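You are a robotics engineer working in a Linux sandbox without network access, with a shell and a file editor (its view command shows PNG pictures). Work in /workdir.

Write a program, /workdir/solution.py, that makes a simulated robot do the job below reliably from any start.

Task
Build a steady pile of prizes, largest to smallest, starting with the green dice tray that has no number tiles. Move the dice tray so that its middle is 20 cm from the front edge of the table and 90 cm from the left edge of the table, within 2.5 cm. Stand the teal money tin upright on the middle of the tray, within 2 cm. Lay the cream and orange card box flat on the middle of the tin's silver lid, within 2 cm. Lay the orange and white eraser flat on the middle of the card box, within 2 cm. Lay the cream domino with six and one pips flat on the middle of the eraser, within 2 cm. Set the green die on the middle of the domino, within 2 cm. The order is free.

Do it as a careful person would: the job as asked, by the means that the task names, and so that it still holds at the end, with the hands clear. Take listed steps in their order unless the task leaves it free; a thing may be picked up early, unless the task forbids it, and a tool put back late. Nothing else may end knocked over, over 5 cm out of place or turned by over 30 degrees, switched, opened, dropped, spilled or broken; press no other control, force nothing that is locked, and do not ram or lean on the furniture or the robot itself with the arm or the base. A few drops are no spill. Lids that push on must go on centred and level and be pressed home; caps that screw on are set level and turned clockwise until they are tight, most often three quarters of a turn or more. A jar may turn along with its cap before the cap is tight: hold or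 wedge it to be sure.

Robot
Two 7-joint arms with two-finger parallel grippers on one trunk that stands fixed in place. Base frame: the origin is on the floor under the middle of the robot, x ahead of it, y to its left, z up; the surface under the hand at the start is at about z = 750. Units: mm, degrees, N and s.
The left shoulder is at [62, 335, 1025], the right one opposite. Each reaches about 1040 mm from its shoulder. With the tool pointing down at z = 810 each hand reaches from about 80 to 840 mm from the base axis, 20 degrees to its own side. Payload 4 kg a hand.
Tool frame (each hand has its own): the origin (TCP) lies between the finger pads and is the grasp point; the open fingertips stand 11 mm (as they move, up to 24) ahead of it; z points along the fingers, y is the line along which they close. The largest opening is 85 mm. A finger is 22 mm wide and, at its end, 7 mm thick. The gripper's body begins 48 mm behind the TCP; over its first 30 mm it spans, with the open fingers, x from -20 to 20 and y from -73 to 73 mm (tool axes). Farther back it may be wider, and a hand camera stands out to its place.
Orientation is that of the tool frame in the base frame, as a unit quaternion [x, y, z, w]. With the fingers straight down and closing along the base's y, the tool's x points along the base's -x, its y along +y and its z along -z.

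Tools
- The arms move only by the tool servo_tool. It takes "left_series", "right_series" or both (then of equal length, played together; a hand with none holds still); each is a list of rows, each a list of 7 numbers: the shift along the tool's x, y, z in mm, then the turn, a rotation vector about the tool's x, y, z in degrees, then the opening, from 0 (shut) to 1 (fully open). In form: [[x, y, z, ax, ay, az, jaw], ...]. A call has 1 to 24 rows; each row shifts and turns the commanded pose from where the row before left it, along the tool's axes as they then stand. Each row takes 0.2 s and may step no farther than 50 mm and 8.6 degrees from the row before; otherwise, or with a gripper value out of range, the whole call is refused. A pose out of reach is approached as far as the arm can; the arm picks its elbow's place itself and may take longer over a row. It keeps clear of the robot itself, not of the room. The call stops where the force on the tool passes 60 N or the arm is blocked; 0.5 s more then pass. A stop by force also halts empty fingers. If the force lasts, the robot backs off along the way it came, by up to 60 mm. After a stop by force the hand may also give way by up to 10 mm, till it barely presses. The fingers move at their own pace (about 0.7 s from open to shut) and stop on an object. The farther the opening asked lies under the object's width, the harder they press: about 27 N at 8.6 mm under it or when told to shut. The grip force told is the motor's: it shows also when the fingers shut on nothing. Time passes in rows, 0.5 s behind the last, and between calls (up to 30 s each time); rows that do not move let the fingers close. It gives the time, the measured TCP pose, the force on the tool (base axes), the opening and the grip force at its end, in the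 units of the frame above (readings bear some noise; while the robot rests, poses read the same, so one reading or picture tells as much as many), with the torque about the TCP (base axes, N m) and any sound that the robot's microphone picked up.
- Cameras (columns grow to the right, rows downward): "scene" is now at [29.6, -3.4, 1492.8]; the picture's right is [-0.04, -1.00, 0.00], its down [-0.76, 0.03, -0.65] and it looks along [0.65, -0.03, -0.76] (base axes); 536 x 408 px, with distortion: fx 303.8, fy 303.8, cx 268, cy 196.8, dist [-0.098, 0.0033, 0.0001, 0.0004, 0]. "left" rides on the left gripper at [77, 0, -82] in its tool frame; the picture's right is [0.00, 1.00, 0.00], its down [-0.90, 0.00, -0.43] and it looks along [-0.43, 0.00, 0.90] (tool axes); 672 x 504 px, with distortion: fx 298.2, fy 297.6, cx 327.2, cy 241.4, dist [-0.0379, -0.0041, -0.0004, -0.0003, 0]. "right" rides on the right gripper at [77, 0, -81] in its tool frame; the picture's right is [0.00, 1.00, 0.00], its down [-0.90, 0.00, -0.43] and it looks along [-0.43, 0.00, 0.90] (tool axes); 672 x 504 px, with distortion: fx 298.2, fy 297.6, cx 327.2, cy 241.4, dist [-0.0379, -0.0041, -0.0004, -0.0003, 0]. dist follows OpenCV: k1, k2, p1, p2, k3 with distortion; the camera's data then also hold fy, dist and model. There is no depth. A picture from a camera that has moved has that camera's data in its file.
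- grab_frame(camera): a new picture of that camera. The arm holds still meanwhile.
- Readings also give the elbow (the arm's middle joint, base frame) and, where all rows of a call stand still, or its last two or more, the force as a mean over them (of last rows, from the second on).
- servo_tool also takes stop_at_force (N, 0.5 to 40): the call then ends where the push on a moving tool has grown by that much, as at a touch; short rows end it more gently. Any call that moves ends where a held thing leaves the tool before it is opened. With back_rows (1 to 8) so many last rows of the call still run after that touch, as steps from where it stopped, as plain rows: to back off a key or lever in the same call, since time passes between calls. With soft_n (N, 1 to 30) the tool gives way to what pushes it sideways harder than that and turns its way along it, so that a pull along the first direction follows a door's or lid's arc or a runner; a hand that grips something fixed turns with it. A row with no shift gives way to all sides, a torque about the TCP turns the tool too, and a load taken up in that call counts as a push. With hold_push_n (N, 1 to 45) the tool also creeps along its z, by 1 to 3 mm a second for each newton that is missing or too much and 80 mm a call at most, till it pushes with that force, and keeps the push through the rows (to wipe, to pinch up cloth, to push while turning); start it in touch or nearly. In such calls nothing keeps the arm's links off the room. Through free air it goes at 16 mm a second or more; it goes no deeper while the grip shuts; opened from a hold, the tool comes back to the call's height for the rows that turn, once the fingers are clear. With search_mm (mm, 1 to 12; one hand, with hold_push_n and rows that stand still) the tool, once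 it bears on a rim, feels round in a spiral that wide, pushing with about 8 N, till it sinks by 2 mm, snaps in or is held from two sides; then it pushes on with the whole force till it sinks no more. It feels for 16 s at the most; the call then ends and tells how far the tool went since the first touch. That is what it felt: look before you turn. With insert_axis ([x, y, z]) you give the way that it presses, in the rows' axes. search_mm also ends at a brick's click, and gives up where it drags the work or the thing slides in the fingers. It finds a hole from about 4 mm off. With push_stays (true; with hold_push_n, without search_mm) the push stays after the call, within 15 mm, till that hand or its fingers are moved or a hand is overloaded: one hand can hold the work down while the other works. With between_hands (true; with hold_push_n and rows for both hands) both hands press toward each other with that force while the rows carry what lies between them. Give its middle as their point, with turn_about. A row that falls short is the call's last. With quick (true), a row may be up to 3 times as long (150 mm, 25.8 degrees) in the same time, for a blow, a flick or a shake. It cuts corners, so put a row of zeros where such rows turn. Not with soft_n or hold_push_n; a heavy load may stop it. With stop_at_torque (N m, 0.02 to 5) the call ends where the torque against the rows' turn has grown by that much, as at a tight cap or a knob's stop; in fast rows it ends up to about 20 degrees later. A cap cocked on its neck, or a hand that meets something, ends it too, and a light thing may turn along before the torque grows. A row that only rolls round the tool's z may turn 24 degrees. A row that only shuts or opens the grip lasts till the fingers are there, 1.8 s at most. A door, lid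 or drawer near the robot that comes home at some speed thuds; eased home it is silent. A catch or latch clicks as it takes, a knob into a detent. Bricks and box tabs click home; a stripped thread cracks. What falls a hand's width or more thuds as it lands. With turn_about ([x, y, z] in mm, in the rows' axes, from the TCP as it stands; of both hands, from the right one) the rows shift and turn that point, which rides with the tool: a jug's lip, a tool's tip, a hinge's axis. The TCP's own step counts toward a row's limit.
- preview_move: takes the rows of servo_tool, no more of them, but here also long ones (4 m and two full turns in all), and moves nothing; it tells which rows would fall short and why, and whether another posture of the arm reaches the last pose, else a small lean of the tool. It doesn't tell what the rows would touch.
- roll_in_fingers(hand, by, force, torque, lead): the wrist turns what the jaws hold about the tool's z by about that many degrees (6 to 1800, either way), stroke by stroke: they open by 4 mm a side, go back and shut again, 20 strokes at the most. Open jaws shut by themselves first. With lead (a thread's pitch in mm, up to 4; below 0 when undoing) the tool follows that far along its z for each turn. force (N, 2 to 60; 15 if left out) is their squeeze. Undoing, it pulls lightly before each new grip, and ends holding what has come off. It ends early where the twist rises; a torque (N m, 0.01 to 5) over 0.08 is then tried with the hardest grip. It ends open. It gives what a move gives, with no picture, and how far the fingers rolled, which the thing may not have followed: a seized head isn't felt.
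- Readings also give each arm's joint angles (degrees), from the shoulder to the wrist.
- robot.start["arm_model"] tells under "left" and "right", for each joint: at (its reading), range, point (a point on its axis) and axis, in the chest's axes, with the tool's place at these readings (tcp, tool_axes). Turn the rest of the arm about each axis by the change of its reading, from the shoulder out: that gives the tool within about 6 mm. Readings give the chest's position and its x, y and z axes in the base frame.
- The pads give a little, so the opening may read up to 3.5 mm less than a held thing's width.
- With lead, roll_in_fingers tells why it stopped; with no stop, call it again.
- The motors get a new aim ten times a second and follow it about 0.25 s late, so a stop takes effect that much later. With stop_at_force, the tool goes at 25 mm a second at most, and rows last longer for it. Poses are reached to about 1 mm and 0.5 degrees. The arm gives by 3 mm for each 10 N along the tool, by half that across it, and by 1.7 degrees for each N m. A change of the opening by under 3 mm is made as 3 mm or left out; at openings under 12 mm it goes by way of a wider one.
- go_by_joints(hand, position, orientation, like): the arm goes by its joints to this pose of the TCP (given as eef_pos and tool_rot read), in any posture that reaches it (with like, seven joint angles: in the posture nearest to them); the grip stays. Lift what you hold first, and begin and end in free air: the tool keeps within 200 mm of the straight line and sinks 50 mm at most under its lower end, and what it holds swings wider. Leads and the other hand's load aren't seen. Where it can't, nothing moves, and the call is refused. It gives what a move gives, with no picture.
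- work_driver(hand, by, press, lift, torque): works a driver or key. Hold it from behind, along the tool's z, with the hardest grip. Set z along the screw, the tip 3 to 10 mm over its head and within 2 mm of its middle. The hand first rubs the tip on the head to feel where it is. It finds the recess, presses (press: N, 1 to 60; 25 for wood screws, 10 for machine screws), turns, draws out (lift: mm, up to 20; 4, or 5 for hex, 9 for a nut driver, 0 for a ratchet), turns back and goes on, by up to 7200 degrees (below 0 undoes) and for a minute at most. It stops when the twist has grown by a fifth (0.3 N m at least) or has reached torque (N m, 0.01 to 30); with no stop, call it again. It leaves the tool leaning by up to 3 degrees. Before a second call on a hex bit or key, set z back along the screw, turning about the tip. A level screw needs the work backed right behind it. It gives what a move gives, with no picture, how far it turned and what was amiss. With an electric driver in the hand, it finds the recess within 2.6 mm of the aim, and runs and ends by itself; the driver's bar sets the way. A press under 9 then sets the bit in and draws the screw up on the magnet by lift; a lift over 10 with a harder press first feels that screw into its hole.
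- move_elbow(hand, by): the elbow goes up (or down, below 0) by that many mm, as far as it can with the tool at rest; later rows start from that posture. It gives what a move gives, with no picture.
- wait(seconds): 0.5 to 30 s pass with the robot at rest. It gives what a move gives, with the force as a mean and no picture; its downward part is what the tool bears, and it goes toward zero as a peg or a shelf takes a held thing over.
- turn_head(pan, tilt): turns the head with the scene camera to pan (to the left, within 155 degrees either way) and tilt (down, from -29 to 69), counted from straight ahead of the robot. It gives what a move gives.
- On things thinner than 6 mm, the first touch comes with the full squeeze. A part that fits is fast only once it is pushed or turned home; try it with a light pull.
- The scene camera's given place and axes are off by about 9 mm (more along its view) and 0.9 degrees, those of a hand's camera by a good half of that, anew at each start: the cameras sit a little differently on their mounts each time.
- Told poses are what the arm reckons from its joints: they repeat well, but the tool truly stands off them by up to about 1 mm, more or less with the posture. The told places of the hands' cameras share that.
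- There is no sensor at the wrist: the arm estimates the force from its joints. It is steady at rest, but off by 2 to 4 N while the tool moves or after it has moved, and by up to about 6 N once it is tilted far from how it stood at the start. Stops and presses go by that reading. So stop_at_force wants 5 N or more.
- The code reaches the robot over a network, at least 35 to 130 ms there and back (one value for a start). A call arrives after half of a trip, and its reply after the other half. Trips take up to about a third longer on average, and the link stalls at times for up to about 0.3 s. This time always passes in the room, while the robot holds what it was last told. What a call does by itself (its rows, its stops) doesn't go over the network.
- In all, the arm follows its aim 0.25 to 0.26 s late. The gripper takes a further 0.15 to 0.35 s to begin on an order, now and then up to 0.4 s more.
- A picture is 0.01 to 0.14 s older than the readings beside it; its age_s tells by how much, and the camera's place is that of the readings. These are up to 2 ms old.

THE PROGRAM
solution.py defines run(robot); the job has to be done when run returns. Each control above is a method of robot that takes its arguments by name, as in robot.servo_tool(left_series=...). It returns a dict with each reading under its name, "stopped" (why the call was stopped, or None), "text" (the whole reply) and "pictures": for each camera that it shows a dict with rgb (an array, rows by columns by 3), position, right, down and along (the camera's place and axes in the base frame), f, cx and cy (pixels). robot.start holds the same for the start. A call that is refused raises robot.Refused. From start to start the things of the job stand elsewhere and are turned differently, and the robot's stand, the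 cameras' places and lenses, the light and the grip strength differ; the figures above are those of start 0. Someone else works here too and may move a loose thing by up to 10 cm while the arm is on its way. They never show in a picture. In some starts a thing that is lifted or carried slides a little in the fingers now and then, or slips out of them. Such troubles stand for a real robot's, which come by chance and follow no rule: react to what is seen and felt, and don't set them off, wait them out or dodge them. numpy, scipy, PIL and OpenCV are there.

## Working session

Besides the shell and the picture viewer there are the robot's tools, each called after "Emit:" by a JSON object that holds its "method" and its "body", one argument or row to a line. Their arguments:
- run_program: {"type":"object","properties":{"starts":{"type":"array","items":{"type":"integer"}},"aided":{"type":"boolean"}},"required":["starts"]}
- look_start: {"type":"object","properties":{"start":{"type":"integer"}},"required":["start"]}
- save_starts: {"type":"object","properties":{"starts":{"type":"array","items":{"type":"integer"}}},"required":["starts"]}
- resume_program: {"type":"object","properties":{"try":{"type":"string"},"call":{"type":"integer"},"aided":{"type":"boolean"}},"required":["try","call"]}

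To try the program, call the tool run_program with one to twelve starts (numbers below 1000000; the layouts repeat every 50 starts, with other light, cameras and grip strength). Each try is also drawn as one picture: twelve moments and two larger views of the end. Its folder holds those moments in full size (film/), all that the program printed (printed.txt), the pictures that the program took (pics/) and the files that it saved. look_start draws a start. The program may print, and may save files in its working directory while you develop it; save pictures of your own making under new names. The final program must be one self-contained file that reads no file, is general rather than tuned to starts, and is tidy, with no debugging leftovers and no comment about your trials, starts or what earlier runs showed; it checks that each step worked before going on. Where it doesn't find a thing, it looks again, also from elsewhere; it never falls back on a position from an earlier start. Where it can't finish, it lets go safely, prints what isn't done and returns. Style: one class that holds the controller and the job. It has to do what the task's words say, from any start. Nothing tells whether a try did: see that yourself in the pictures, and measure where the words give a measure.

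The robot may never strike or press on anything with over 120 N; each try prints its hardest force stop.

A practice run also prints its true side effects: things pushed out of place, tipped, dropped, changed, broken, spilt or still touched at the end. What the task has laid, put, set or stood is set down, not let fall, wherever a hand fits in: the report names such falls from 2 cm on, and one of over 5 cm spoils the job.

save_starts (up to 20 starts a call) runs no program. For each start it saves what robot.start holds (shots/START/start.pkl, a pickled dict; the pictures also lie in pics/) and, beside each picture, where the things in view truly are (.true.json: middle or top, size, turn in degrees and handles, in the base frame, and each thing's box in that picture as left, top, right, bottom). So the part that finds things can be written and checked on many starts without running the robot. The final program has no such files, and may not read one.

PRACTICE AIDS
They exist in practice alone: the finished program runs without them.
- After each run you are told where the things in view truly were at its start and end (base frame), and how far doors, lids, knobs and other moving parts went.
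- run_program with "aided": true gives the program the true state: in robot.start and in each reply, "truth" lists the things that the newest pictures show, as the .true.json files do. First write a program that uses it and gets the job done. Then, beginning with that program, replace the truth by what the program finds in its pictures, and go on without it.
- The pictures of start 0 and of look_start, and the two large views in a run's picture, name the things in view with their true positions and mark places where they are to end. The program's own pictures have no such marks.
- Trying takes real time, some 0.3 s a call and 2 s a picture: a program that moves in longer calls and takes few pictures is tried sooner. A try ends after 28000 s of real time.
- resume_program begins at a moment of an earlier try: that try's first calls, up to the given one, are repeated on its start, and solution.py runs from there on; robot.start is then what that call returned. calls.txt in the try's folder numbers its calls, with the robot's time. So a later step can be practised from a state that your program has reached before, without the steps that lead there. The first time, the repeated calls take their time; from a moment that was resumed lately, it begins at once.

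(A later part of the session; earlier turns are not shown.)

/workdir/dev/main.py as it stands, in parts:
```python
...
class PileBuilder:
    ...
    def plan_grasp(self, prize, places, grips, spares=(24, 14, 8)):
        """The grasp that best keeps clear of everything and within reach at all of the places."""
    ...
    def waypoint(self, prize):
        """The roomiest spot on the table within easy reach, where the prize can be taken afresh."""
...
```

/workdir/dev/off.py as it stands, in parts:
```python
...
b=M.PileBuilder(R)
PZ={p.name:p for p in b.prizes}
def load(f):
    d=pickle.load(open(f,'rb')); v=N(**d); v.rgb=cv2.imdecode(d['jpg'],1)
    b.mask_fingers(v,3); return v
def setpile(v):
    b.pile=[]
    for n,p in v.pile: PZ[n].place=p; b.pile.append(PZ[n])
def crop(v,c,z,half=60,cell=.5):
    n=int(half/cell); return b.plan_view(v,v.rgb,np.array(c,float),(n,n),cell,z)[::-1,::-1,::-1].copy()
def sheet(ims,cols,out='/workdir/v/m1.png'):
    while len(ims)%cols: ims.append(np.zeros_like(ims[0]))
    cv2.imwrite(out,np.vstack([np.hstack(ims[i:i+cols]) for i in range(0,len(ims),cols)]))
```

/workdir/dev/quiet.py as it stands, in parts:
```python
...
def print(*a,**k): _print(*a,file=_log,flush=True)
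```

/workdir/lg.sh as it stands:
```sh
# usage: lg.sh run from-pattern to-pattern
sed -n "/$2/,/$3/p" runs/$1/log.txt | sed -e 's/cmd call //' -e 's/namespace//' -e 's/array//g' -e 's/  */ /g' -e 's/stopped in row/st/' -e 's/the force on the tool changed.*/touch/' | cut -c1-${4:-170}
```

```bash
cd /workdir && cat dev/wrap.py dev/drop.py dev/off.py t21.py
```

```text
# ======== development wrapper ========
import pickle as _pk, time as _tm, traceback as _tb
_log=open('log.txt','w')
def L(*a): print(*a,file=_log,flush=True)
np.set_printoptions(suppress=True,precision=1,linewidth=200)
TN={'money tin':'money tin lid'}
class Dev(PileBuilder):
    n=0; T={}; ev=[]
    def command(s,control,**a):
        stop=super().command(control,**a)
        nm=getattr(control,'__name__','?')
        h=a.get('hand') or ('left' if 'left_series' in a else 'right' if 'right_series' in a else None)
        if h: L('  cmd',nm,h,len(a.get(h+'_series',[])),a.get('stop_at_force',''),np.array(s.state[h+'_eef_pos']),'F',s.state[h+'_force'],'gap',s.state[h+'_finger_gap'],s.state[h+'_gripper_force'],'q',np.round(s.state[h+'_joint angles']).astype(int),'t',s.state['clock'],stop or '')
        for k in list(s.state):
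            if 'reach' in k or 'heard' in k: L('  NOTE',k,s.state[k]); s.ev.append(f'{k[:16]}:{str(s.state.pop(k))[:20]}')
        if stop and 'changed by as much' not in stop: s.ev.append('STOP '+stop[:50])
        return stop
    def photo(s,hand):
        g=s.robot.grab_frame; box={}
        class P:
            def __getattr__(_,k): return getattr(R,k)
            def grab_frame(_,**a): box['r']=g(**a); return box['r']
        R=s.robot; s.robot=P()
        try: v=super().photo(hand)
        finally: s.robot=R
        s.n+=1; v.n=s.n; v.hand=hand; v.T={t['name']:t for t in box['r'].get('truth',[]) if 'centre' in t or t['name']=='table front'}; s.T.update(v.T)
        d={k:x for k,x in vars(v).items() if k not in('rgb','clear')}; d['mount']=s.mounts.get(hand); d['pile']=[(p.name,p.place) for p in s.pile]
        d['jpg']=cv2.imencode('.jpg',v.rgb,[cv2.IMWRITE_JPEG_QUALITY,97])[1]
        _pk.dump(d,open(f'v{s.n:03d}.pkl','wb')); return v
    def calibrate(s,V):
        m=super().calibrate(V); L('mount',V[0].hand,m); return m
    def find_goal(s):
        g=super().find_goal(); L('goal',g,s.T.get('table front',{}).get('top')); return g
    def match(s,*a,**k):
        o=super().match(*a,**k); s.last=o; return o
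    def spot(s,prize,view,near,radius,levels,sure):
        s.sc=[]; m=s.match
        def mm(*a,**k): o=m(*a,**k); s.sc.append(o[0]); return o
        s.match=mm
        try: p=super().spot(prize,view,near,radius,levels,sure)
        finally: del s.match
        t=view.T.get(TN.get(prize.name,prize.name))
        L('spot',prize.name,'v',view.n,p,[(round(float(a),2),int(b[2])) for a,b in s.sc[1::2]],'err',None if p is None or not t else np.r_[p[:2]-t['centre'][:2],s.wrap(p[3]-t['yaw']-90,min(180,prize.symmetry))],t and (t['centre'],t['tilt']))
        if p is None and view.tool[0][2]>812: s.ev.append(f'miss {prize.name} v{view.n}')
        return p
    def candidates(s,prize):
        t=_tm.time(); c=super().candidates(prize); L('cand',prize.name,c,round(_tm.time()-t,1)); return c
    def plan_move(s,prize):
        g=super().plan_move(prize); L('grasp',prize.name,g.hand,g.grip[:4],'yaw',g.yaw,'tilt',g.tilt,'gap',g.gap,'cost',round(g.cost),'risk',round(g.risk),g.source,g.target)
        if g.target[2]==750 and s.pile: s.ev.append('via '+prize.name)
        np.savez_compressed(f'h{s.n:03d}.npz',h=s.obstacles(prize).astype(np.int16)); return g
    def plan_slide(s,prize,c):
        g=super().plan_slide(prize,c); L('slide',prize.name,round(c),g and (g.hand,g.yaw,g.tilt,round(g.risk),g.source,g.target)); s.ev.append(('slide ' if g else 'noslide ')+prize.name); return g
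    def set_aside(s,prize):
        L('aside',prize.name); s.ev.append('aside '+prize.name); return super().set_aside(prize)
    def can_follow(s,h,p):
        o=super().can_follow(h,p)
        if not o: L('cannot follow',s.robot.preview_move(**s.series(h,p))['text'][:600]); s.ev.append('nofollow')
        return o
    def pick(s,prize,g):
        o=super().pick(prize,g); L('pick',prize.name,o)
        if not o: s.ev.append('pickfail '+prize.name)
        return o
    def transfer(s,prize,g):
        o=super().transfer(prize,g); L('transfer',prize.name,o)
        if not o: s.ev.append('transferfail '+prize.name)
        return o
    def lies_right(s,prize):
        o=super().lies_right(prize); L('lies',prize.name,o,prize.place[:3]-s.target()[:3])
        if not o and np.linalg.norm(prize.place[:2]-s.goal[:2])<130: s.ev.append('off '+prize.name)
        return o
def run(robot):
    d=Dev(robot)
    try: d.run()
    except Exception: L(_tb.format_exc()); print(_tb.format_exc()[-600:])
    print('; '.join(d.ev)[:700])

# ======== forced drops ========
import random as _rd
class Drop(Dev):
    dropped=set(); cur=None
    def transfer(s,prize,g):
        s.cur=(prize,g); o=super().transfer(prize,g); s.cur=None; return o
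    def glide(s,hand,*poses,step=35.0):
        if s.cur and len(poses)>3 and s.cur[0].name in WHO and s.cur[0].name not in s.dropped and s.cur[1].target[2]>750:
            prize,g=s.cur; s.dropped.add(prize.name)
            rnd=_rd.Random(int(abs(s.robot.start['left_eef_pos'][0])*10)+len(s.dropped))
            d=rnd.uniform(*RANGE)
            k=min(range(len(poses)),key=lambda i:abs(np.linalg.norm(poses[i][0][:2]-poses[-1][0][:2])-d))
            super().glide(hand,*poses[:k+1],step=step)
            gap=s.gap[hand]; s.set_gap(hand,g.grip[3]+10); s.set_gap(hand,gap)
            t=s.photo(hand).T.get(prize.name)
            L('DROP',prize.name,round(d),t); s.ev.append(f'DROP {prize.name} {d:.0f}'+(f" at {np.array(t['centre'])-[*s.goal[:2],750]} tilt {t['tilt']}" if t else ''))
            return False
        return super().glide(hand,*poses,step=step)
def run(robot):
    d=Drop(robot)
    try: d.run()
    except Exception: L(_tb.format_exc()); print(_tb.format_exc()[-600:])
    print('; '.join(d.ev)[:1100])
import sys; sys.path.insert(0,'/workdir/dev')
import numpy as np, main as M, pickle, cv2, glob
from types import SimpleNamespace as N
np.set_printoptions(suppress=True,precision=1,linewidth=200)
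class R:
    start={'left_finger_gap':85,'right_finger_gap':85}
b=M.PileBuilder(R)
PZ={p.name:p for p in b.prizes}
def load(f):
    d=pickle.load(open(f,'rb')); v=N(**d); v.rgb=cv2.imdecode(d['jpg'],1)
    b.mask_fingers(v,3); return v
def setpile(v):
    b.pile=[]
    for n,p in v.pile: PZ[n].place=p; b.pile.append(PZ[n])
def crop(v,c,z,half=60,cell=.5):
    n=int(half/cell); return b.plan_view(v,v.rgb,np.array(c,float),(n,n),cell,z)[::-1,::-1,::-1].copy()
def sheet(ims,cols,out='/workdir/v/m1.png'):
    while len(ims)%cols: ims.append(np.zeros_like(ims[0]))
    cv2.imwrite(out,np.vstack([np.hstack(ims[i:i+cols]) for i in range(0,len(ims),cols)]))
import sys,pickle,glob
r,name=sys.argv[1:3]; last=None
for f in sorted(glob.glob(f'runs/{r}/v*.pkl')):
    d=pickle.load(open(f,'rb')); t=d['T'].get(name)
    if t:
        c=(t['centre'],t['yaw'],t['tilt'])
        if c!=last: print(f[-8:],c,'prev seen',pf if last else None)
        last=c; pf=f[-8:]
```

```bash
cd /workdir && python3 t21.py 020_start217 'dice tower'; grep -n 'DROP\|spot\|cand' runs/020_start217/log.txt | tail -40 | cut -c1-200; ls runs/020_start217 | head -20
```

```text
v001.pkl ([580.0, -610.0, 865.0], -90.0, 0) prev seen None
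v086.pkl ([558.0, -631.0, 865.0], -92.0, 0) prev seen v083.pkl
58:spot money tin v 19 [ 608.7 -189.5  750.     0. ] [(0.77, 750)] err [ 1.7 -1.5  0. ] ([607.0, -188.0, 835.0], 0)
61:spot money tin v 20 [ 609.6 -189.5  750.     0. ] [(0.74, 750)] err [ 2.6 -1.5  0. ] ([607.0, -188.0, 835.0], 0)
63:spot money tin v 21 [ 609.6 -188.6  750.     0. ] [(0.57, 750)] err [ 2.6 -0.6  0. ] ([607.0, -188.0, 835.0], 0)
74:spot money tin v 22 [568.2  53.3 756.    0. ] [(0.44, 750), (0.84, 756)] err [1.2 0.3 0. ] ([567.0, 53.0, 841.0], 0)
75:spot dice tray v 22 [568.7  51.7 750.    0. ] [(0.84, 750)] err [1.7 0.7 0. ] ([567.0, 51.0, 769.0], 0)
77:cand card box [array([ 908.9, -252.8,  750. ,    0. ]), array([ 592.1, -141.1,  750. ,  180. ]), array([ 634.6, -201.1,  750. ,    0. ])] 4.5
80:spot card box v 23 [ 908.9 -253.6  750.     0. ] [(0.85, 750)] err [ 1.9 -0.6  0. ] ([907.0, -253.0, 760.0], 0)
86:spot card box v 24 [ 908.9 -253.6  750.     0. ] [(0.84, 750)] err [ 1.9 -0.6  0. ] ([907.0, -253.0, 760.0], 0)
89:spot card box v 25 [ 908.1 -253.6  750.     0. ] [(0.83, 750)] err [ 1.1 -0.6  0. ] ([907.0, -253.0, 760.0], 0)
91:spot card box v 26 [ 908.9 -253.6  750.     0. ] [(0.74, 750)] err [ 1.9 -0.6  0. ] ([907.0, -253.0, 760.0], 0)
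103:spot card box v 27 [568.2  52.5 846.    0. ] [(0.39, 750), (0.43, 756), (0.7, 846)] err [ 1.2 -0.5  0. ] ([567.0, 53.0, 857.0], 0)
104:spot dice tray v 27 [568.7  51.7 750.    0. ] [(0.79, 750)] err [1.7 0.7 0. ] ([567.0, 51.0, 769.0], 0)
106:cand eraser [array([ 845.1, -137.9,  750. ,    0. ]), array([857.1,  40.1, 750. , 165. ]), array([859.1, 100.1, 750. ,   0. ])] 5.2
109:spot eraser v 28 [ 843.8 -139.3  750.     0. ] [(0.93, 750)] err [ 1.8 -0.3  0. ] ([842.0, -139.0, 756.0], 0)
115:spot eraser v 29 [ 843.8 -139.3  750.     0. ] [(0.93, 750)] err [ 1.8 -0.3  0. ] ([842.0, -139.0, 756.0], 0)
118:spot eraser v 30 [ 843.8 -139.3  750.     0. ] [(0.93, 750)] err [ 1.8 -0.3  0. ] ([842.0, -139.0, 756.0], 0)
120:spot eraser v 31 [ 844.5 -139.3  750.    -1. ] [(0.9, 750)] err [ 2.5 -0.3 -1. ] ([842.0, -139.0, 756.0], 0)
127:DROP eraser 107 {'name': 'eraser', 'centre': [634.0, -8.0, 767.0], 'size': [62.0, 22.0, 12.0], 'yaw': -89.0, 'tilt': 90, 'foot_top_z': [756.0, 778.0]}
134:spot eraser v 33 None [(0.47, 750), (0.66, 756), (0.48, 846), (0.55, 866)] err None ([634.0, -8.0, 767.0], 90)
138:spot eraser v 34 None [(0.47, 750), (0.66, 756), (0.52, 846), (0.56, 866)] err None ([634.0, -8.0, 767.0], 90)
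142:spot eraser v 35 [635.8  -7.9 756.   -1. ] [(0.49, 750), (0.66, 756), (0.58, 846), (0.7, 866)] err [ 1.8  0.1 -2. ] ([634.0, -8.0, 767.0], 90)
143:spot dice tray v 35 None [(0.6, 750)] err None ([567.0, 51.0, 769.0], 0)
149:spot eraser v 36 [631.8  -7.9 756.    1. ] [(0.62, 756)] err [-2.2  0.1  0. ] ([634.0, -8.0, 767.0], 90)
152:spot eraser v 37 [628.4  -8.5 756.    3. ] [(0.6, 756)] err [-5.6 -0.5  2. ] ([634.0, -8.0, 767.0], 90)
154:spot eraser v 38 [625.1  -9.2 756.    2. ] [(0.64, 756)] err [-8.9 -1.2  1. ] ([634.0, -8.0, 767.0], 90)
167:spot eraser v 39 None [(0.65, 750), (0.43, 756), (0.5, 846), (0.64, 866)] err None ([711.0, -166.0, 761.0], 90)
171:spot eraser v 40 None [(0.64, 750), (0.43, 756), (0.37, 846), (0.55, 866)] err None ([711.0, -166.0, 761.0], 90)
175:spot eraser v 41 None [(0.64, 750), (0.44, 756), (0.47, 846), (0.59, 866)] err None ([711.0, -166.0, 761.0], 90)
192:cand eraser [array([ 712.9, -163.9,  750. ,    0. ]), array([862.4,  38.3, 750. , 180. ]), array([860.4, 100.3, 750. ,   0. ])] 9.8
196:spot eraser v 54 None [(0.64, 750), (0.43, 756), (0.51, 846), (0.64, 866)] err None ([711.0, -166.0, 761.0], 90)
200:spot eraser v 55 None [(0.59, 750), (0.49, 756), (0.49, 846), (0.58, 866)] err None ([711.0, -166.0, 761.0], 90)
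204:spot eraser v 56 None [(0.6, 750), (0.5, 756), (0.49, 846), (0.58, 866)] err None ([711.0, -166.0, 761.0], 90)
221:cand eraser [array([ 713.9, -163.1,  750. ,    0. ]), array([867.5,  40.9, 750. , 195. ]), array([ 702. , -771.9,  750. ,   15. ])] 8.6
225:spot eraser v 69 None [(0.64, 750), (0.44, 756), (0.5, 846), (0.62, 866)] err None ([711.0, -166.0, 761.0], 90)
229:spot eraser v 70 None [(0.59, 750)] err None ([711.0, -166.0, 761.0], 90)
233:spot eraser v 71 None [(0.54, 750)] err None ([711.0, -166.0, 761.0], 90)
250:cand eraser [array([ 712.6, -166. ,  750. ,    0. ]), array([862.8,  39.3, 750. , 180. ]), array([ 679.7, -798. ,  750. ,   75. ])] 7.6
254:spot eraser v 84 None [(0.64, 750), (0.43, 756), (0.5, 846), (0.61, 866)] err None ([711.0, -166.0, 761.0], 90)
258:spot eraser v 85 None [(0.59, 750), (0.49, 756), (0.5, 846), (0.59, 866)] err None ([711.0, -166.0, 761.0], 90)
262:spot eraser v 86 None [(0.52, 750)] err None ([711.0, -166.0, 761.0], 90)
calls.txt
film
film.png
h013.npz
h018.npz
h023.npz
h028.npz
h035.npz
log.txt
pics
printed.txt
solution.py
v001.pkl
v002.pkl
v003.pkl
v004.pkl
v005.pkl
v006.pkl
v007.pkl
v008.pkl
```

```bash
cd /workdir && sh lg.sh 020_start220 'DROP green die' 'v 90' 190 | head -150
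```

```text
DROP green die 68 {'name': 'green die', 'centre': [578.0, 18.0, 764.0], 'size': [16.0, 16.0, 16.0], 'yaw': -129.0, 'tilt': 90, 'foot_top_z': [756.0, 772.0]}
 right 1 [567.8 13.8 911.1] F [0.8, -1.4, 1.2] gap 39.4 0.1 q [ 45 45 21 66 -13 68 -26] t 473.9 
 right 7 [568.3 13.2 971.4] F [-0.1, -0.3, 1.0] gap 39.4 0.1 q [ 45 43 21 59 -12 76 -26] t 475.9 
transfer green die False
 right 1 [568.3 13.3 971.2] F [0.0, -0.1, 1.1] gap 85.3 0.0 q [ 45 43 21 59 -12 76 -26] t 477.4 
 right 1 [ 566.5 13.4 1000.9] F [0.2, 0.3, -0.3] gap 85.3 0.0 q [ 44 42 21 55 -12 81 -27] t 478.2 
 right 0 [510.5 13.9 999.8] F [1.0, -0.6, 2.0] gap 85.3 0.0 q [ 31 31 -19 78 23 64 -55] t 480.8 
 right 1 [516.3 14.2 973.5] F [0.3, 0.6, 0.7] gap 85.3 0.1 q [ 32 32 -18 80 24 61 -57] t 481.6 
spot green die v 55 [578.8 16.3 756. 51. ] [(0.22, 750), (0.6, 756), (0.33, 846), (0.38, 866), (0.37, 878), (0.35, 886)] err [ 0.8 -1.7 0. ] ([578.0, 18.0, 764.0], 90)
spot dice tray v 55 [518.7 49.7 750. 0. ] [(0.76, 750)] err [ 0.7 -0.3 0. ] ([518.0, 50.0, 769.0], 0)
grasp green die left (0, 0, 90, 16) yaw 270 tilt 0 gap 30 cost 382 risk 200 [578.8 16.3 756. 51. ] [707.5 92.5 750. 90. ]
 right 1 [509.7 13.6 999.5] F [-0.7, 0.4, 0.7] gap 85.3 0.0 q [ 32 30 -18 78 23 64 -56] t 485.9 
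 right 0 [ 400.3 -480. 1100.4] F [1.3, 0.2, 0.0] gap 85.3 0.1 q [-55 3 -28 95 -4 74 28] t 490.9 
 left 1 [ 400. 479.6 1099.5] F [0.9, 0.3, -1.5] gap 84.7 0.0 q [-54 2 -27 95 -4 74 28] t 491.6 
 left 0 [ 578.6 15.5 1000. ] F [-0.3, 0.3, -0.4] gap 84.7 0.0 q [31 44 0 49 0 87 8] t 496.4 
 left 6 [579.6 16.2 849.3] F [-1.1, 2.2, -1.2] gap 84.7 0.1 q [31 50 0 66 0 64 8] t 498.9 
spot green die v 56 [577.8 18.3 756. 51. ] [(0.51, 756)] err [-0.2 0.3 0. ] ([578.0, 18.0, 764.0], 90)
 left 1 [579.4 16.1 849.2] F [-0.4, 1.4, -0.9] gap 29.6 0.0 q [31 50 0 66 0 64 8] t 501.8 
 left 9 8 [579.6 17.1 831.7] F [-1.3, 1.9, 0.3] gap 29.6 0.0 q [30 51 -1 67 0 61 8] t 503.8 st 7 (left hand): touch
spot green die v 57 [577.3 18.3 756. 51. ] [(0.47, 756)] err [-0.7 0.3 0. ] ([578.0, 18.0, 764.0], 90)
 left 1 [578.5 17.2 831.5] F [-0.7, 0.1, 0.6] gap 29.9 0.3 q [30 51 -1 66 0 62 8] t 505.9 
 left 7 [578.8 17.9 890.1] F [-1.5, 1.1, -2.1] gap 29.6 0.1 q [30 48 -1 62 1 70 8] t 508.6 
pick green die False
 left 1 [579. 17.4 890.4] F [0.7, 1.7, -1.2] gap 84.7 0.0 q [30 48 -1 62 1 70 8] t 510.2 
 left 4 [ 578.6 17.8 1000.5] F [0.1, 0.9, -1.0] gap 84.7 0.0 q [30 44 -1 49 1 87 8] t 511.5 
 left 0 [518.5 18.6 999.7] F [1.5, 0.3, -1.1] gap 84.7 0.0 q [ 27 29 -20 81 22 63 -52] t 515.4 
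 left 1 [523.1 17.5 973.3] F [-0.3, 0.8, -3.0] gap 84.7 0.1 q [ 27 30 -19 83 23 58 -53] t 516.1 
spot green die v 58 [576.8 17.8 756. 52. ] [(0.23, 750), (0.62, 756), (0.32, 846), (0.3, 866), (0.28, 878), (0.26, 886)] err [-1.2 -0.2 1. ] ([578.0, 18.0, 764.0], 90)
spot dice tray v 58 [517.3 51. 750. 0. ] [(0.72, 750)] err [-0.7 1. 0. ] ([518.0, 50.0, 769.0], 0)
slide green die 127 ('right', 60, 40, 0, ([576.8, 17.8, 756. , 52. ]), ([576.8, -17.2, 756. , 52. ]))
 left 1 [ 517. 18.3 1000.1] F [1.0, 1.4, -2.0] gap 84.7 0.0 q [ 27 28 -20 81 22 62 -52] t 524.4 
 left 0 [ 399.8 479.9 1100.1] F [0.7, 1.0, -1.0] gap 84.7 0.1 q [-50 2 -23 95 -4 74 28] t 529.1 
 right 1 [ 399.6 -480.1 1100.1] F [1.0, 0.2, 0.0] gap 85.3 0.0 q [-55 2 -28 95 -4 74 28] t 529.9 
 right 0 [615.1 -76.5 999.9] F [0.0, -1.4, 0.9] gap 85.3 0.0 q [-10 58 -50 49 1 85 90] t 533.8 
 right 6 [579. 11. 857.4] F [0.7, -2.6, 1.1] gap 85.3 0.0 q [ -5 65 -48 65 3 62 90] t 535.6 
spot green die v 59 [577.8 16.8 756. 51. ] [(0.5, 756)] err [-0.2 -1.2 0. ] ([578.0, 18.0, 764.0], 90)
 right 1 [580.2 10.1 859.6] F [1.4, -3.9, 5.0] gap 0.0 34.3 q [ -5 65 -48 65 3 61 90] t 538.6 
 right 17 5 [580. 9.9 859.4] F [1.5, -1.8, 1.7] gap 0.0 35.1 q [ -5 64 -48 66 2 60 90] t 539.8 st 3 (right hand): touch
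 right 20 [578.8 7.2 857.7] F [0.2, -2.2, 1.9] gap 0.0 36.3 q [ -6 65 -48 66 2 60 90] t 541.3 st 5 (right hand): the held thing left the tool; the commanded pose is now the measured one
 right 1 [579. 7. 857.4] F [0.2, -1.9, 1.4] gap 0.0 36.5 q [ -6 65 -48 66 2 60 90] t 542.1 
 right 7 [579.5 7.3 917.5] F [0.8, -1.2, 1.7] gap 0.0 36.2 q [ -6 60 -49 63 1 66 87] t 544.0 
 right 1 [579.5 7.2 917.5] F [0.7, -1.2, 1.8] gap 85.3 0.0 q [ -6 60 -49 63 1 66 87] t 545.6 
 right 4 [598.8 -44.3 999.7] F [0.7, -0.7, -0.2] gap 85.3 0.1 q [ -9 56 -50 54 0 80 87] t 547.1 
 right 0 [ 518.2 17.1 1000.1] F [0.5, -0.9, 0.9] gap 85.3 0.1 q [ 32 32 -18 75 22 65 -54] t 555.0 
 right 1 [524.7 16.7 973.4] F [-0.2, -0.8, 1.7] gap 85.3 0.1 q [ 32 33 -17 78 23 61 -56] t 555.8 
spot green die v 60 [578.8 16.3 756. 51. ] [(0.18, 750), (0.64, 756), (0.32, 846), (0.37, 866), (0.36, 878), (0.35, 886)] err [ 0.8 -1.7 0. ] ([578.0, 18.0, 764.0], 90)
spot dice tray v 60 None [(0.6, 750)] err None ([518.0, 51.0, 769.0], 0)
grasp green die left (0, 0, 0, 16) yaw 180 tilt 45 gap 24 cost 427 risk 204 [578.8 16.3 756. 51. ] [707.5 92.5 750. 90. ]
 right 1 [ 519.1 16.7 1000.1] F [-0.3, -2.0, 1.0] gap 85.3 0.0 q [ 32 32 -18 76 22 64 -55] t 560.0 
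 right 0 [ 399.8 -480.4 1099.6] F [0.0, -0.1, 1.7] gap 85.3 0.1 q [-52 2 -25 95 -4 74 28] t 564.9 
 left 1 [ 399.8 479.9 1100. ] F [-0.5, 1.5, -1.6] gap 84.7 0.1 q [-50 2 -23 95 -4 74 28] t 565.6 
 left 0 [605. 118.3 999.9] F [-1.0, 1.3, 0.3] gap 84.7 0.1 q [ -6 67 -49 29 1 109 105] t 570.3 
 left 6 [586.6 30.2 877. ] F [-1.0, 12.2, 42.3] gap 86.7 6.2 q [ -1 73 -49 41 4 91 104] t 572.0 
pick green die False
 left 5 [592. 104.1 970.4] F [-0.7, 0.4, -0.5] gap 84.7 0.1 q [ -8 66 -50 39 2 100 105] t 573.6 
 left 0 [ 519. 16.5 1000.1] F [0.9, 0.3, -1.4] gap 84.7 0.0 q [ 28 29 -19 81 22 62 -52] t 582.2 
 left 1 [526.5 16.3 973.1] F [-0.4, 1.8, -0.6] gap 84.7 0.1 q [ 28 31 -18 82 23 59 -53] t 583.0 
spot green die v 61 None [(0.14, 750), (0.43, 756), (0.35, 846), (0.46, 866), (0.49, 878), (0.5, 886)] err None ([580.0, 15.0, 764.0], 90)
 left 1 [ 519.9 16.2 1000.4] F [-0.7, 1.1, -0.7] gap 84.7 0.0 q [ 28 29 -19 80 22 63 -52] t 585.9 
 left 0 [ 540.4 -28.9 1000. ] F [1.1, 1.3, -1.5] gap 84.7 0.1 q [ 44 43 0 53 15 85 -96] t 588.9 
 left 1 [544.8 -24.8 973.3] F [0.6, 0.2, -1.5] gap 84.7 0.0 q [ 44 44 0 56 15 81 -96] t 589.7 
spot green die v 62 [579.8 14.3 756. 46. ] [(0.21, 750), (0.48, 756), (0.36, 846), (0.46, 866), (0.48, 878), (0.49, 886)] err [ -0.2 -0.7 -11. ] ([580.0, 15.0, 764.0], 90)
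spot dice tray v 62 None [(0.64, 750)] err None ([518.0, 50.0, 769.0], 0)
grasp green die left (0, 0, 0, 16) yaw 180 tilt 35 gap 24 cost 358 risk 166 [579.8 14.3 756. 46. ] [705. 85. 750. 90.]
 left 1 [544.4 -24.7 972.7] F [0.5, 0.0, -0.5] gap 84.7 0.1 q [ 44 44 0 57 15 81 -96] t 594.2 
 left 1 [540.6 -29.1 999.5] F [-0.8, 1.6, -1.9] gap 84.7 0.0 q [ 44 43 0 53 15 85 -96] t 595.0 
 left 0 [599.9 89. 999.7] F [0.0, 2.0, -0.7] gap 84.7 0.0 q [ 2 62 -39 29 0 107 108] t 606.0 
 left 6 [587.8 24.3 876.4] F [-3.0, 11.9, 38.2] gap 86.7 5.8 q [ 6 68 -37 40 2 91 108] t 607.7 
pick green die False
 left 5 [589.1 79.8 973.2] F [-0.7, 0.8, -0.5] gap 84.7 0.1 q [ 0 61 -39 38 0 100 108] t 609.3 
 left 0 [520.5 14.4 999.8] F [1.1, 0.6, -1.1] gap 84.7 0.0 q [ 28 29 -18 80 22 63 -52] t 618.2 
 left 1 [527.9 14.4 973.4] F [0.4, 1.0, -2.5] gap 84.7 0.2 q [ 27 31 -19 82 23 59 -53] t 619.7 
spot green die v 63 None [(0.21, 750), (0.29, 756), (0.29, 846), (0.47, 866), (0.49, 878), (0.5, 886)] err None ([585.0, 9.0, 764.0], 90)
 left 1 [520.8 14.3 998.9] F [-0.2, 0.6, -0.8] gap 84.7 0.2 q [ 27 29 -19 80 22 62 -52] t 623.2 
 left 0 [541.6 -31.1 999.4] F [0.1, 2.0, -1.4] gap 84.7 0.0 q [ 43 44 -2 52 16 86 -96] t 626.2 
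 left 1 [546.4 -26.3 974.2] F [0.3, -0.1, -0.6] gap 84.7 0.0 q [ 43 44 -2 56 16 81 -97] t 627.0 
spot green die v 64 None [(0.21, 750), (0.33, 756), (0.38, 846), (0.44, 866), (0.49, 878), (0.5, 886)] err None ([585.0, 9.0, 764.0], 90)
 left 1 [541.5 -30.7 999.7] F [0.7, 1.3, -1.3] gap 84.7 0.1 q [ 44 43 -2 53 16 85 -97] t 630.1 
 left 0 [541.8 59.4 999.6] F [-0.5, -0.2, -0.9] gap 84.7 0.0 q [ 6 29 -32 83 13 58 12] t 636.4 
 left 1 [545.6 55.8 972.9] F [0.1, 1.0, 0.0] gap 84.7 0.1 q [ 6 31 -31 85 13 53 12] t 637.1 
spot green die v 65 None [(0.15, 750), (0.28, 756), (0.36, 846), (0.46, 866), (0.48, 878), (0.49, 886)] err None ([585.0, 9.0, 764.0], 90)
 left 1 [ 542. 60. 1000.1] F [0.4, 0.1, -1.3] gap 84.7 0.0 q [ 6 29 -32 83 12 57 13] t 640.1 
 left 0 [ 400.2 480.4 1099.8] F [-0.3, 0.7, -0.8] gap 84.7 0.0 q [-55 3 -28 95 -3 74 28] t 643.8 
 right 1 [ 400. -480. 1099.9] F [0.4, -1.4, 1.1] gap 85.3 0.0 q [-52 2 -25 95 -4 74 28] t 644.5 
 right 0 [ 450.2 -699.2 1090.2] F [0.3, -0.7, 1.7] gap 85.3 0.1 q [-54 21 -13 75 1 70 13] t 647.0 
 right 0 [ 330.6 -400. 1090.2] F [0.7, -0.9, 1.2] gap 85.3 0.0 q [-25 -12 -7 109 -3 72 8] t 651.1 
 right 0 [ 700.3 -470.2 1060.2] F [-1.0, -0.9, 0.9] gap 85.3 0.2 q [-16 26 -13 80 25 42 -32] t 655.3 
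 right 0 [ 720.5 -129.9 1059.9] F [0.9, -1.4, 2.4] gap 85.3 0.0 q [ -1 32 -26 73 14 42 0] t 658.9 
 right 0 [ 540. -270.2 1089.9] F [0.8, -0.2, 0.4] gap 85.3 0.0 q [-26 14 -45 90 17 61 -22] t 662.1 
 right 0 [ 379.5 -119.7 1080. ] F [1.0, -0.2, 0.9] gap 85.3 0.2 q [-18 7 -57 97 7 69 -5] t 664.9 
 right 0 [ 400.4 -480.3 1100.5] F [-0.6, 0.4, 0.8] gap 85.3 0.0 q [-53 3 -26 95 -3 74 27] t 669.1 
 left 1 [ 400.4 480.2 1099.7] F [-0.2, 1.3, -1.2] gap 84.7 0.1 q [-55 3 -28 95 -3 74 28] t 669.9 
 left 0 [ 450.4 699.5 1090.5] F [0.7, 1.1, -2.5] gap 84.7 0.0 q [-56 22 -16 74 3 70 12] t 672.3 
 left 0 [ 329.8 399.1 1090. ] F [1.5, 0.9, -1.6] gap 84.7 0.1 q [-24 -12 -6 110 -3 72 8] t 675.8 
 left 0 [ 700.2 470. 1059.9] F [0.6, 0.5, -2.4] gap 84.7 0.1 q [-16 26 -13 80 24 42 -32] t 680.5 
 left 0 [ 719.4 129.7 1060.3] F [1.1, -0.9, -1.3] gap 84.7 0.1 q [ -1 32 -26 73 14 42 1] t 684.2 
 left 0 [ 539.8 270.4 1090.2] F [1.1, -0.6, -2.0] gap 84.7 0.1 q [-26 14 -44 90 17 61 -21] t 688.0 
 left 0 [ 379.4 119.8 1080. ] F [0.3, 1.2, 0.3] gap 84.7 0.0 q [-17 7 -56 97 7 69 -4] t 690.8 
cand green die [([598.5, 750.2, 750. , 15. ]), ([631.5, 696.2, 750. , 45. ]), ([ 683.4, -852.8, 750. , 0. ])] 2.1
 left 0 [538.2 750.7 999.9] F [-0.3, 0.6, -1.2] gap 84.7 0.1 q [-54 41 -15 59 -1 70 44] t 697.5 
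 left 2 [545.5 749.2 966.8] F [0.7, 1.0, -0.5] gap 84.7 0.0 q [-53 42 -14 62 0 65 43] t 698.5 
spot green die v 78 [599. 750.7 750. 14. ] [(0.58, 750)] err [ 14. 741.7 44. ] ([585.0, 9.0, 764.0], 90)
 left 2 [ 537.6 749.2 1000. ] F [0.6, 0.1, -2.6] gap 84.7 0.1 q [-53 40 -14 60 -1 69 43] t 700.8 
 left 0 [ 458.2 50. 1087.2] F [0.9, 1.2, -0.8] gap 84.7 0.0 q [ 24 17 -23 82 18 73 -50] t 706.3 
spot domino v 79 [528.8 52. 866. 17. ] [(0.28, 750), (0.26, 756), (0.58, 846), (0.72, 866), (0.75, 878)] err [-0.2 1. 1. ] ([529.0, 51.0, 882.0], 0)
spot dice tray v 79 [516. 51. 750. 0.] [(0.74, 750)] err [-2. 1. 0.] ([518.0, 50.0, 769.0], 0)
lies domino False [ 18. 1. -12.]
 left 0 [ 475.8 51.4 1075. ] F [0.1, 0.6, -0.4] gap 84.7 0.1 q [ 24 19 -23 81 19 71 -49] t 713.8 
spot domino v 80 [527.8 51.5 866. 16. ] [(0.28, 750), (0.26, 756), (0.58, 846), (0.73, 866), (0.75, 878)] err [-1.2 0.5 0. ] ([529.0, 51.0, 882.0], 0)
spot dice tray v 80 [516. 51. 750. 0.] [(0.72, 750)] err [-2. 1. 0.] ([518.0, 50.0, 769.0], 0)
lies domino False [ 17. 0.5 -12. ]
grasp domino right (0, 0, 0, 48) yaw 0 tilt 20 gap 72 cost 55 risk 0 [527.8 51.5 866. 16. ] [710. -97.5 750. 0. ]
 left 0 [ 400.5 479.5 1099.6] F [0.9, -0.1, -0.7] gap 84.7 0.0 q [-49 2 -22 95 -4 74 28] t 724.9 
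 right 1 [ 400.6 -480. 1100.4] F [-0.3, -1.1, 0.7] gap 85.3 0.0 q [-53 3 -26 95 -3 74 27] t 725.6 
 right 0 [511.7 47.1 999.4] F [-0.6, -0.1, 1.8] gap 85.3 0.1 q [ 33 30 -18 81 24 56 -43] t 730.2 
 right 2 [525.9 50.4 950.5] F [0.9, -1.1, 1.5] gap 85.3 0.1 q [ 34 34 -17 84 26 49 -45] t 731.3 
spot domino v 81 [526.3 49.5 866. 17. ] [(0.64, 866)] err [-2.7 -1.5 1. ] ([529.0, 51.0, 882.0], 0)
 right 1 [525.9 50.4 950.8] F [1.0, -1.1, 1.5] gap 72.4 0.0 q [ 34 34 -17 84 26 49 -45] t 734.7 
 right 9 8 [524.3 48.9 909.4] F [0.8, -1.4, 2.1] gap 72.4 0.0 q [ 34 36 -15 88 28 42 -46] t 737.1 
spot domino v 82 [525.3 49. 866. 16. ] [(0.57, 866)] err [-3.7 -2. 0. ] ([529.0, 51.0, 882.0], 0)
 right 8 8 [522.8 48.5 891.3] F [0.0, -1.6, 1.4] gap 72.4 0.0 q [ 36 37 -14 90 28 40 -49] t 741.2 
spot domino v 83 [524.8 49.5 866. 17. ] [(0.55, 866)] err [-4.2 -1.5 1. ] ([529.0, 51.0, 882.0], 0)
 right 1 [522.9 48.5 891.7] F [-0.1, -1.7, 1.7] gap 61.9 44.8 q [ 35 37 -14 90 28 40 -49] t 744.4 
 right 1 [522.9 48.5 891.7] F [0.1, -1.5, 1.5] gap 72.8 0.1 q [ 35 37 -14 90 28 40 -49] t 745.4 
 right 7 [523.1 48.6 951.7] F [0.6, -0.7, 0.8] gap 72.8 0.1 q [ 34 33 -16 84 25 48 -44] t 747.4 
pick domino False
 right 1 [523.1 48.7 951.7] F [0.7, -1.0, 0.8] gap 85.3 0.0 q [ 34 33 -16 84 25 48 -44] t 748.5 
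 right 2 [508.8 44.6 999.8] F [-0.3, -0.8, 1.2] gap 85.3 0.0 q [ 34 29 -17 82 23 55 -43] t 749.5 
 right 0 [ 472.3 48.8 1075.1] F [-0.2, -1.8, 1.3] gap 85.3 0.0 q [ 40 28 -14 68 19 77 -55] t 751.3 
spot domino v 84 [529.3 50.5 866. 16. ] [(0.3, 750), (0.26, 756), (0.56, 846), (0.73, 866), (0.76, 878)] err [ 0.3 -1.5 0. ] ([529.0, 52.0, 882.0], 0)
spot dice tray v 84 [518.7 49.7 750. 0. ] [(0.71, 750)] err [ 0.7 -0.3 0. ] ([518.0, 50.0, 769.0], 0)
lies domino False [ 18.5 -0.5 -12. ]
grasp domino right (0, 0, 0, 48) yaw 0 tilt 10 gap 72 cost 63 risk 12 [529.3 50.5 866. 16. ] [710. -97.5 750. 0. ]
 right 1 [ 472.6 48.5 1075.1] F [-0.1, -1.4, 1.2] gap 85.3 0.2 q [ 40 28 -14 68 19 77 -55] t 758.9 
 right 0 [520.7 47.5 999.9] F [0.5, -0.2, 0.6] gap 85.3 0.1 q [ 33 36 -16 66 15 71 -34] t 760.8 
 right 2 [527.2 50.8 949.4] F [-0.4, -1.0, 1.9] gap 85.3 0.1 q [ 33 38 -16 72 16 62 -35] t 761.7 
spot domino v 85 [524.3 49. 866. 16. ] [(0.58, 866)] err [-4.7 -3. 0. ] ([529.0, 52.0, 882.0], 0)
 right 1 [527.2 50.7 949.6] F [-0.1, -1.2, 1.6] gap 72.4 0.0 q [ 33 38 -16 72 16 62 -35] t 765.0 
 right 9 8 [522.1 48. 908.7] F [-0.7, 0.0, 1.5] gap 72.4 0.1 q [ 33 40 -15 76 17 57 -37] t 767.3 
spot domino v 86 None [(0.35, 866)] err None ([529.0, 52.0, 882.0], 0)
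 right 1 [522.1 48.1 909. ] F [-0.7, 0.0, 1.4] gap 72.4 0.1 q [ 33 40 -15 76 17 57 -37] t 769.9 
 right 7 [522.4 47.9 968.9] F [0.4, 0.0, 0.3] gap 72.4 0.0 q [ 33 37 -15 70 16 66 -35] t 771.9 
pick domino False
 right 1 [522.4 47.8 969. ] F [0.8, 0.1, 0.5] gap 85.3 0.1 q [ 33 37 -15 70 16 66 -35] t 773.1 
 right 2 [ 518.4 47. 1000.3] F [0.8, 0.2, 0.9] gap 85.3 0.0 q [ 33 36 -16 67 15 70 -34] t 774.0 
 right 0 [ 470.9 48.5 1075.4] F [-0.4, -0.3, 0.8] gap 85.3 0.1 q [ 43 27 -11 68 17 76 -55] t 775.8 
spot domino v 87 [529.3 50.5 866. 16. ] [(0.3, 750), (0.26, 756), (0.56, 846), (0.74, 866), (0.77, 878)] err [ 0.3 -1.5 0. ] ([529.0, 52.0, 882.0], 0)
spot dice tray v 87 [518.7 49.7 750. 0. ] [(0.71, 750)] err [ 0.7 -0.3 0. ] ([518.0, 50.0, 769.0], 0)
lies domino False [ 18.5 -0.5 -12. ]
grasp domino right (0, 0, 0, 48) yaw 0 tilt 35 gap 72 cost 72 risk 3 [529.3 50.5 866. 16. ] [710. -97.5 750. 0. ]
```

```bash
cd /workdir && sed -n 246,270p runs/020_start217/log.txt | cut -c1-200; python3 - <<'E'
import pickle
d=pickle.load(open('/workdir/runs/020_start220/v078.pkl','rb'))
for k,t in d['T'].items(): print(k,t.get('centre'),t.get('size'))
d=pickle.load(open('/workdir/runs/020_start217/v086.pkl','rb'))
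for k,t in d['T'].items(): print(k,t.get('centre'),t.get('size'))
E
```

```text
  cmd call left 0  [ 731.4  399.9 1060. ] F [0.0, -0.8, -1.0] gap 85.3 0.0 q [ -6  30 -10  74  27  47 -40] t 596.3 
  cmd call left 0  [ 750.1   59.4 1060.5] F [0.4, 1.1, 0.2] gap 85.3 0.0 q [ 14  38 -12  61   7  47   0] t 600.6 
  cmd call left 0  [ 569.5  200.5 1090.3] F [-0.3, 0.2, -0.9] gap 85.3 0.0 q [ -8  19 -37  83  22  64 -32] t 604.4 
  cmd call left 0  [ 409.4   49.9 1079.8] F [-0.2, 1.5, 0.1] gap 85.3 0.1 q [  6  16 -45  87  14  72 -16] t 607.4 
cand eraser [array([ 712.6, -166. ,  750. ,    0. ]), array([862.8,  39.3, 750. , 180. ]), array([ 679.7, -798. ,  750. ,   75. ])] 7.6
  cmd call left 0  [ 400.5  480.3 1100.4] F [1.1, -0.6, -0.4] gap 85.3 0.1 q [-52   3 -25  95  -4  74  28] t 620.4 
  cmd call right 0  [ 651.1 -166.1  999.9] F [-0.5, -0.5, 1.2] gap 85.3 0.1 q [  7  35 -21  70  20  64 -29] t 624.1 
  cmd call right 2  [ 659.7 -165.5  962.5] F [-1.2, 1.4, 1.3] gap 85.3 0.1 q [  7  38 -20  73  20  58 -30] t 625.1 
spot eraser v 84 None [(0.64, 750), (0.43, 756), (0.5, 846), (0.61, 866)] err None ([711.0, -166.0, 761.0], 90)
  cmd call right 2  [ 651.2 -166.   999.2] F [-0.9, -0.4, 0.0] gap 85.3 0.2 q [  7  35 -20  70  19  63 -29] t 629.8 
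  cmd call right 0  [745.  -15.6 999.9] F [-1.0, -0.3, 1.0] gap 85.3 0.1 q [21 44 -8 57  8 49 -4] t 631.9 
  cmd call right 3  [768.6  -4.1 942. ] F [-0.5, -1.0, 2.3] gap 85.3 0.0 q [21 50 -8 55  8 45 -4] t 633.2 
spot eraser v 85 None [(0.59, 750), (0.49, 756), (0.5, 846), (0.59, 866)] err None ([711.0, -166.0, 761.0], 90)
  cmd call right 3  [ 744.4  -16.4 1000.2] F [1.3, 0.4, 1.0] gap 85.3 0.0 q [21 44 -8 57  8 49 -4] t 638.4 
  cmd call right 0  [ 596.4 -798.1  999.3] F [0.7, 1.1, -0.1] gap 85.3 0.1 q [-45  50   7  42 -21  76  52] t 642.3 
  cmd call right 2  [ 609.1 -797.5  957.5] F [0.4, -0.3, 0.9] gap 85.3 0.1 q [-44  52   7  44 -21  71  52] t 643.5 
spot eraser v 86 None [(0.52, 750)] err None ([711.0, -166.0, 761.0], 90)
  cmd call right 2  [ 596.8 -798.3  999.9] F [-0.2, 0.2, 0.4] gap 85.3 0.0 q [-45  50   7  41 -21  77  52] t 646.5 
  cmd call right 0  [ 399.9 -479.9 1100. ] F [-0.6, -0.8, 1.4] gap 85.3 0.2 q [-57   3 -30  95  -3  74  27] t 649.8 
dice tray [518.0, 50.0, 769.0] [240.0, 190.0, 38.0]
table front None [1100.0, 250.0]
money tin [531.0, 51.0, 799.0] [100.0, 70.0, 86.0]
card box [532.0, 51.0, 857.0] [68.0, 92.0, 20.0]
money tin lid [531.0, 51.0, 841.0] [105.0, 75.0, 11.0]
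eraser [529.0, 51.0, 872.0] [62.0, 22.0, 12.0]
domino [529.0, 51.0, 882.0] [48.0, 24.0, 8.0]
green die [585.0, 9.0, 764.0] [16.0, 16.0, 16.0]
white die [665.0, 750.0, 758.0] [16.0, 16.0, 16.0]
dice cup [620.0, 865.0, 794.0] [78.0, 76.0, 88.0]
dice tower [530.0, -610.0, 865.0] [112.0, 270.0, 230.0]
dice drawer [529.0, 600.0, 643.0] None
number tile box [880.0, 785.0, 768.0] [290.0, 210.0, 36.0]
dice tray [567.0, 51.0, 769.0] [240.0, 190.0, 38.0]
table front None [1100.0, 250.0]
money tin [567.0, 53.0, 799.0] [100.0, 70.0, 86.0]
card box [567.0, 53.0, 857.0] [68.0, 92.0, 20.0]
money tin lid [567.0, 53.0, 841.0] [105.0, 75.0, 11.0]
eraser [711.0, -166.0, 761.0] [62.0, 22.0, 12.0]
domino [692.0, 296.0, 754.0] [48.0, 24.0, 8.0]
sand glass [700.0, -770.0, 812.0] [56.0, 56.0, 125.0]
coin [635.0, -722.0, 751.0] [24.0, 24.0, 2.0]
dice tower [558.0, -631.0, 865.0] [112.0, 270.0, 230.0]
score pad [500.0, -762.0, 754.0] [105.0, 148.0, 8.0]
dice cage [960.0, -694.0, 901.0] None
cage stand [960.0, -690.0, 832.0] [200.0, 130.0, 165.0]
```

```bash
cd /workdir && cat t18.py t19.py; ls runs/020_start220/*.npz; cat > t22.py <<'E'
import sys; sys.path.insert(0,'dev')
from off import *
v=load('runs/020_start220/v055.pkl'); setpile(v)
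h=np.load('runs/020_start220/h055.npz')['h'].astype(np.float32)
b.heights=h; b.goal=np.array([518,50,750,0.])
p=PZ['green die']; p.place=np.array([578.8,16.3,756,51.])
def sh(g): print(g.hand,g.grip,g.yaw,g.tilt,g.gap,round(g.cost),round(g.risk),g.source,g.target)
sh(b.plan_grasp(p,[p.place],p.grips))
w=b.waypoint(p); print(w)
for k in (0,90,180,270,-90,-180):
    w2=w.copy(); w2[3]=90+k
    sh(b.plan_grasp(p,[p.place,w2],p.grips))
im=cv2.applyColorMap(np.clip((h-750)*1.5,0,255).astype(np.uint8),cv2.COLORMAP_JET)[::-1,::-1]
cv2.imwrite('v/m1.png',im)
E
timeout 200 python3 t22.py
```

```text
import sys,time,re; sys.path.insert(0,'dev')
from off import *
f=lambda g:g and f'{g.hand} yaw {g.yaw} w {g.grip[3]} tilt {g.tilt} gap {g.gap} cost {g.cost:.0f} risk {g.risk:.0f} -> {g.target}'
n=0;T=0
for r in sorted(glob.glob('runs/01[4-6]*'))+['runs/017_start223']:
    v=0; k=0
    for l in open(r+'/log.txt'):
        m=re.match(r'spot .* v (\d+) ',l)
        if m: v=int(m[1])
        m=re.match(r'grasp (.*?) (left|right) .* cost (\d+) \[(.*?)\] \[(.*?)\]',l)
        if not m: continue
        try: b.heights=np.load(f'{r}/h{v:03d}.npz')['h'].astype(np.float32)
        except FileNotFoundError: continue
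        for p in b.prizes: p.place=None
        p=PZ[m[1]]; p.place=np.array(m[4].split(),float); tgt=np.array(m[5].split(),float)
        if m[1]=='dice tray': b.goal=tgt
        t=time.time(); g=b.plan_grasp(p,[p.place],p.grips); T+=time.time()-t; n+=1
        if g.risk>5 and k<2:
            k+=1; t=time.time(); print(r[5:],m[1],p.place,f(g))
            if g.risk>M.CRAMPED and p.size[2]<30: print('    slide',f(b.plan_slide(p,g.cost)),round(time.time()-t,1))
print(n,T/n)
import sys,time,re; sys.path.insert(0,'dev')
from off import *
f=lambda g:g and f'{g.hand} yaw {g.yaw} w {g.grip[3]} tilt {g.tilt} gap {g.gap} cost {g.cost:.0f} risk {g.risk:.0f} -> {g.target}'
rng=np.random.default_rng(int(sys.argv[1]))
b.heights[:]=750; b.goal=np.array([515,0,750,0.])
for k in (3,4,5,3,4,5,3,4,5,3,4,5):
    b.pile=[]
    for p in b.prizes: p.place=None
    for p in b.prizes[:k]: p.place=b.target().copy(); b.pile.append(p)
    p=b.prizes[k]
    while True:
        pl=np.array([515+rng.uniform(-20,90),rng.uniform(-110,110),756,rng.normal(0,25)]); P=np.abs(b.foot_points(p,pl)[:,:2]-[515,0])
        if (P<[87,112]).all() and not (P<[36,51]).all(1).any(): break
    p.place=pl; t=time.time(); g=b.plan_grasp(p,[pl],p.grips); print(p.name,pl-[515,0,0,0],f(g)[:60])
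    if g.risk>M.CRAMPED:
        print('    slide',f(b.plan_slide(p,g.cost)),round(time.time()-t,1))
runs/020_start220/h013.npz
runs/020_start220/h018.npz
runs/020_start220/h023.npz
runs/020_start220/h028.npz
runs/020_start220/h034.npz
runs/020_start220/h039.npz
runs/020_start220/h045.npz
runs/020_start220/h050.npz
runs/020_start220/h055.npz
runs/020_start220/h060.npz
runs/020_start220/h062.npz
runs/020_start220/h080.npz
runs/020_start220/h084.npz
runs/020_start220/h087.npz
runs/020_start220/h091.npz
runs/020_start220/h095.npz
runs/020_start220/h097.npz
runs/020_start220/h101.npz
runs/020_start220/h105.npz
runs/020_start220/h109.npz
runs/020_start220/h113.npz
right (0, 0, 90, 16, 2) 90 15 24 108 13 [578.8  16.3 756.   51. ] [578.8  16.3 756.   51. ]
[707.5  92.5 750.    0. ]
left (0, 0, 90, 16, 2) 270 0 30 382 200 [578.8  16.3 756.   51. ] [707.5  92.5 750.   90. ]
left (0, 0, 90, 16, 2) 270 -10 24 151 12 [578.8  16.3 756.   51. ] [707.5  92.5 750.  180. ]
right (0, 0, 90, 16, 2) 90 20 24 133 21 [578.8  16.3 756.   51. ] [707.5  92.5 750.  270. ]
right (0, 0, 90, 16, 2) 90 30 24 191 38 [578.8  16.3 756.   51. ] [707.5  92.5 750.  360. ]
right (0, 0, 90, 16, 2) 90 30 24 191 38 [578.8  16.3 756.   51. ] [707.5  92.5 750.    0. ]
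right (0, 0, 90, 16, 2) 90 20 24 133 21 [578.8  16.3 756.   51. ] [707.5  92.5 750.  -90. ]
```

```bash
cd /workdir && cat > t23.py <<'E'
import sys; sys.path.insert(0,'dev')
from off import *
v=load('runs/020_start220/v078.pkl')
a=crop(v,[599,750],766,100,.4)
v2=load('runs/020_start220/v063.pkl')
c=crop(v2,[585,9],772,100,.4)
sheet([a,c],2)
E
python3 t23.py
```

```text
(no output)
```

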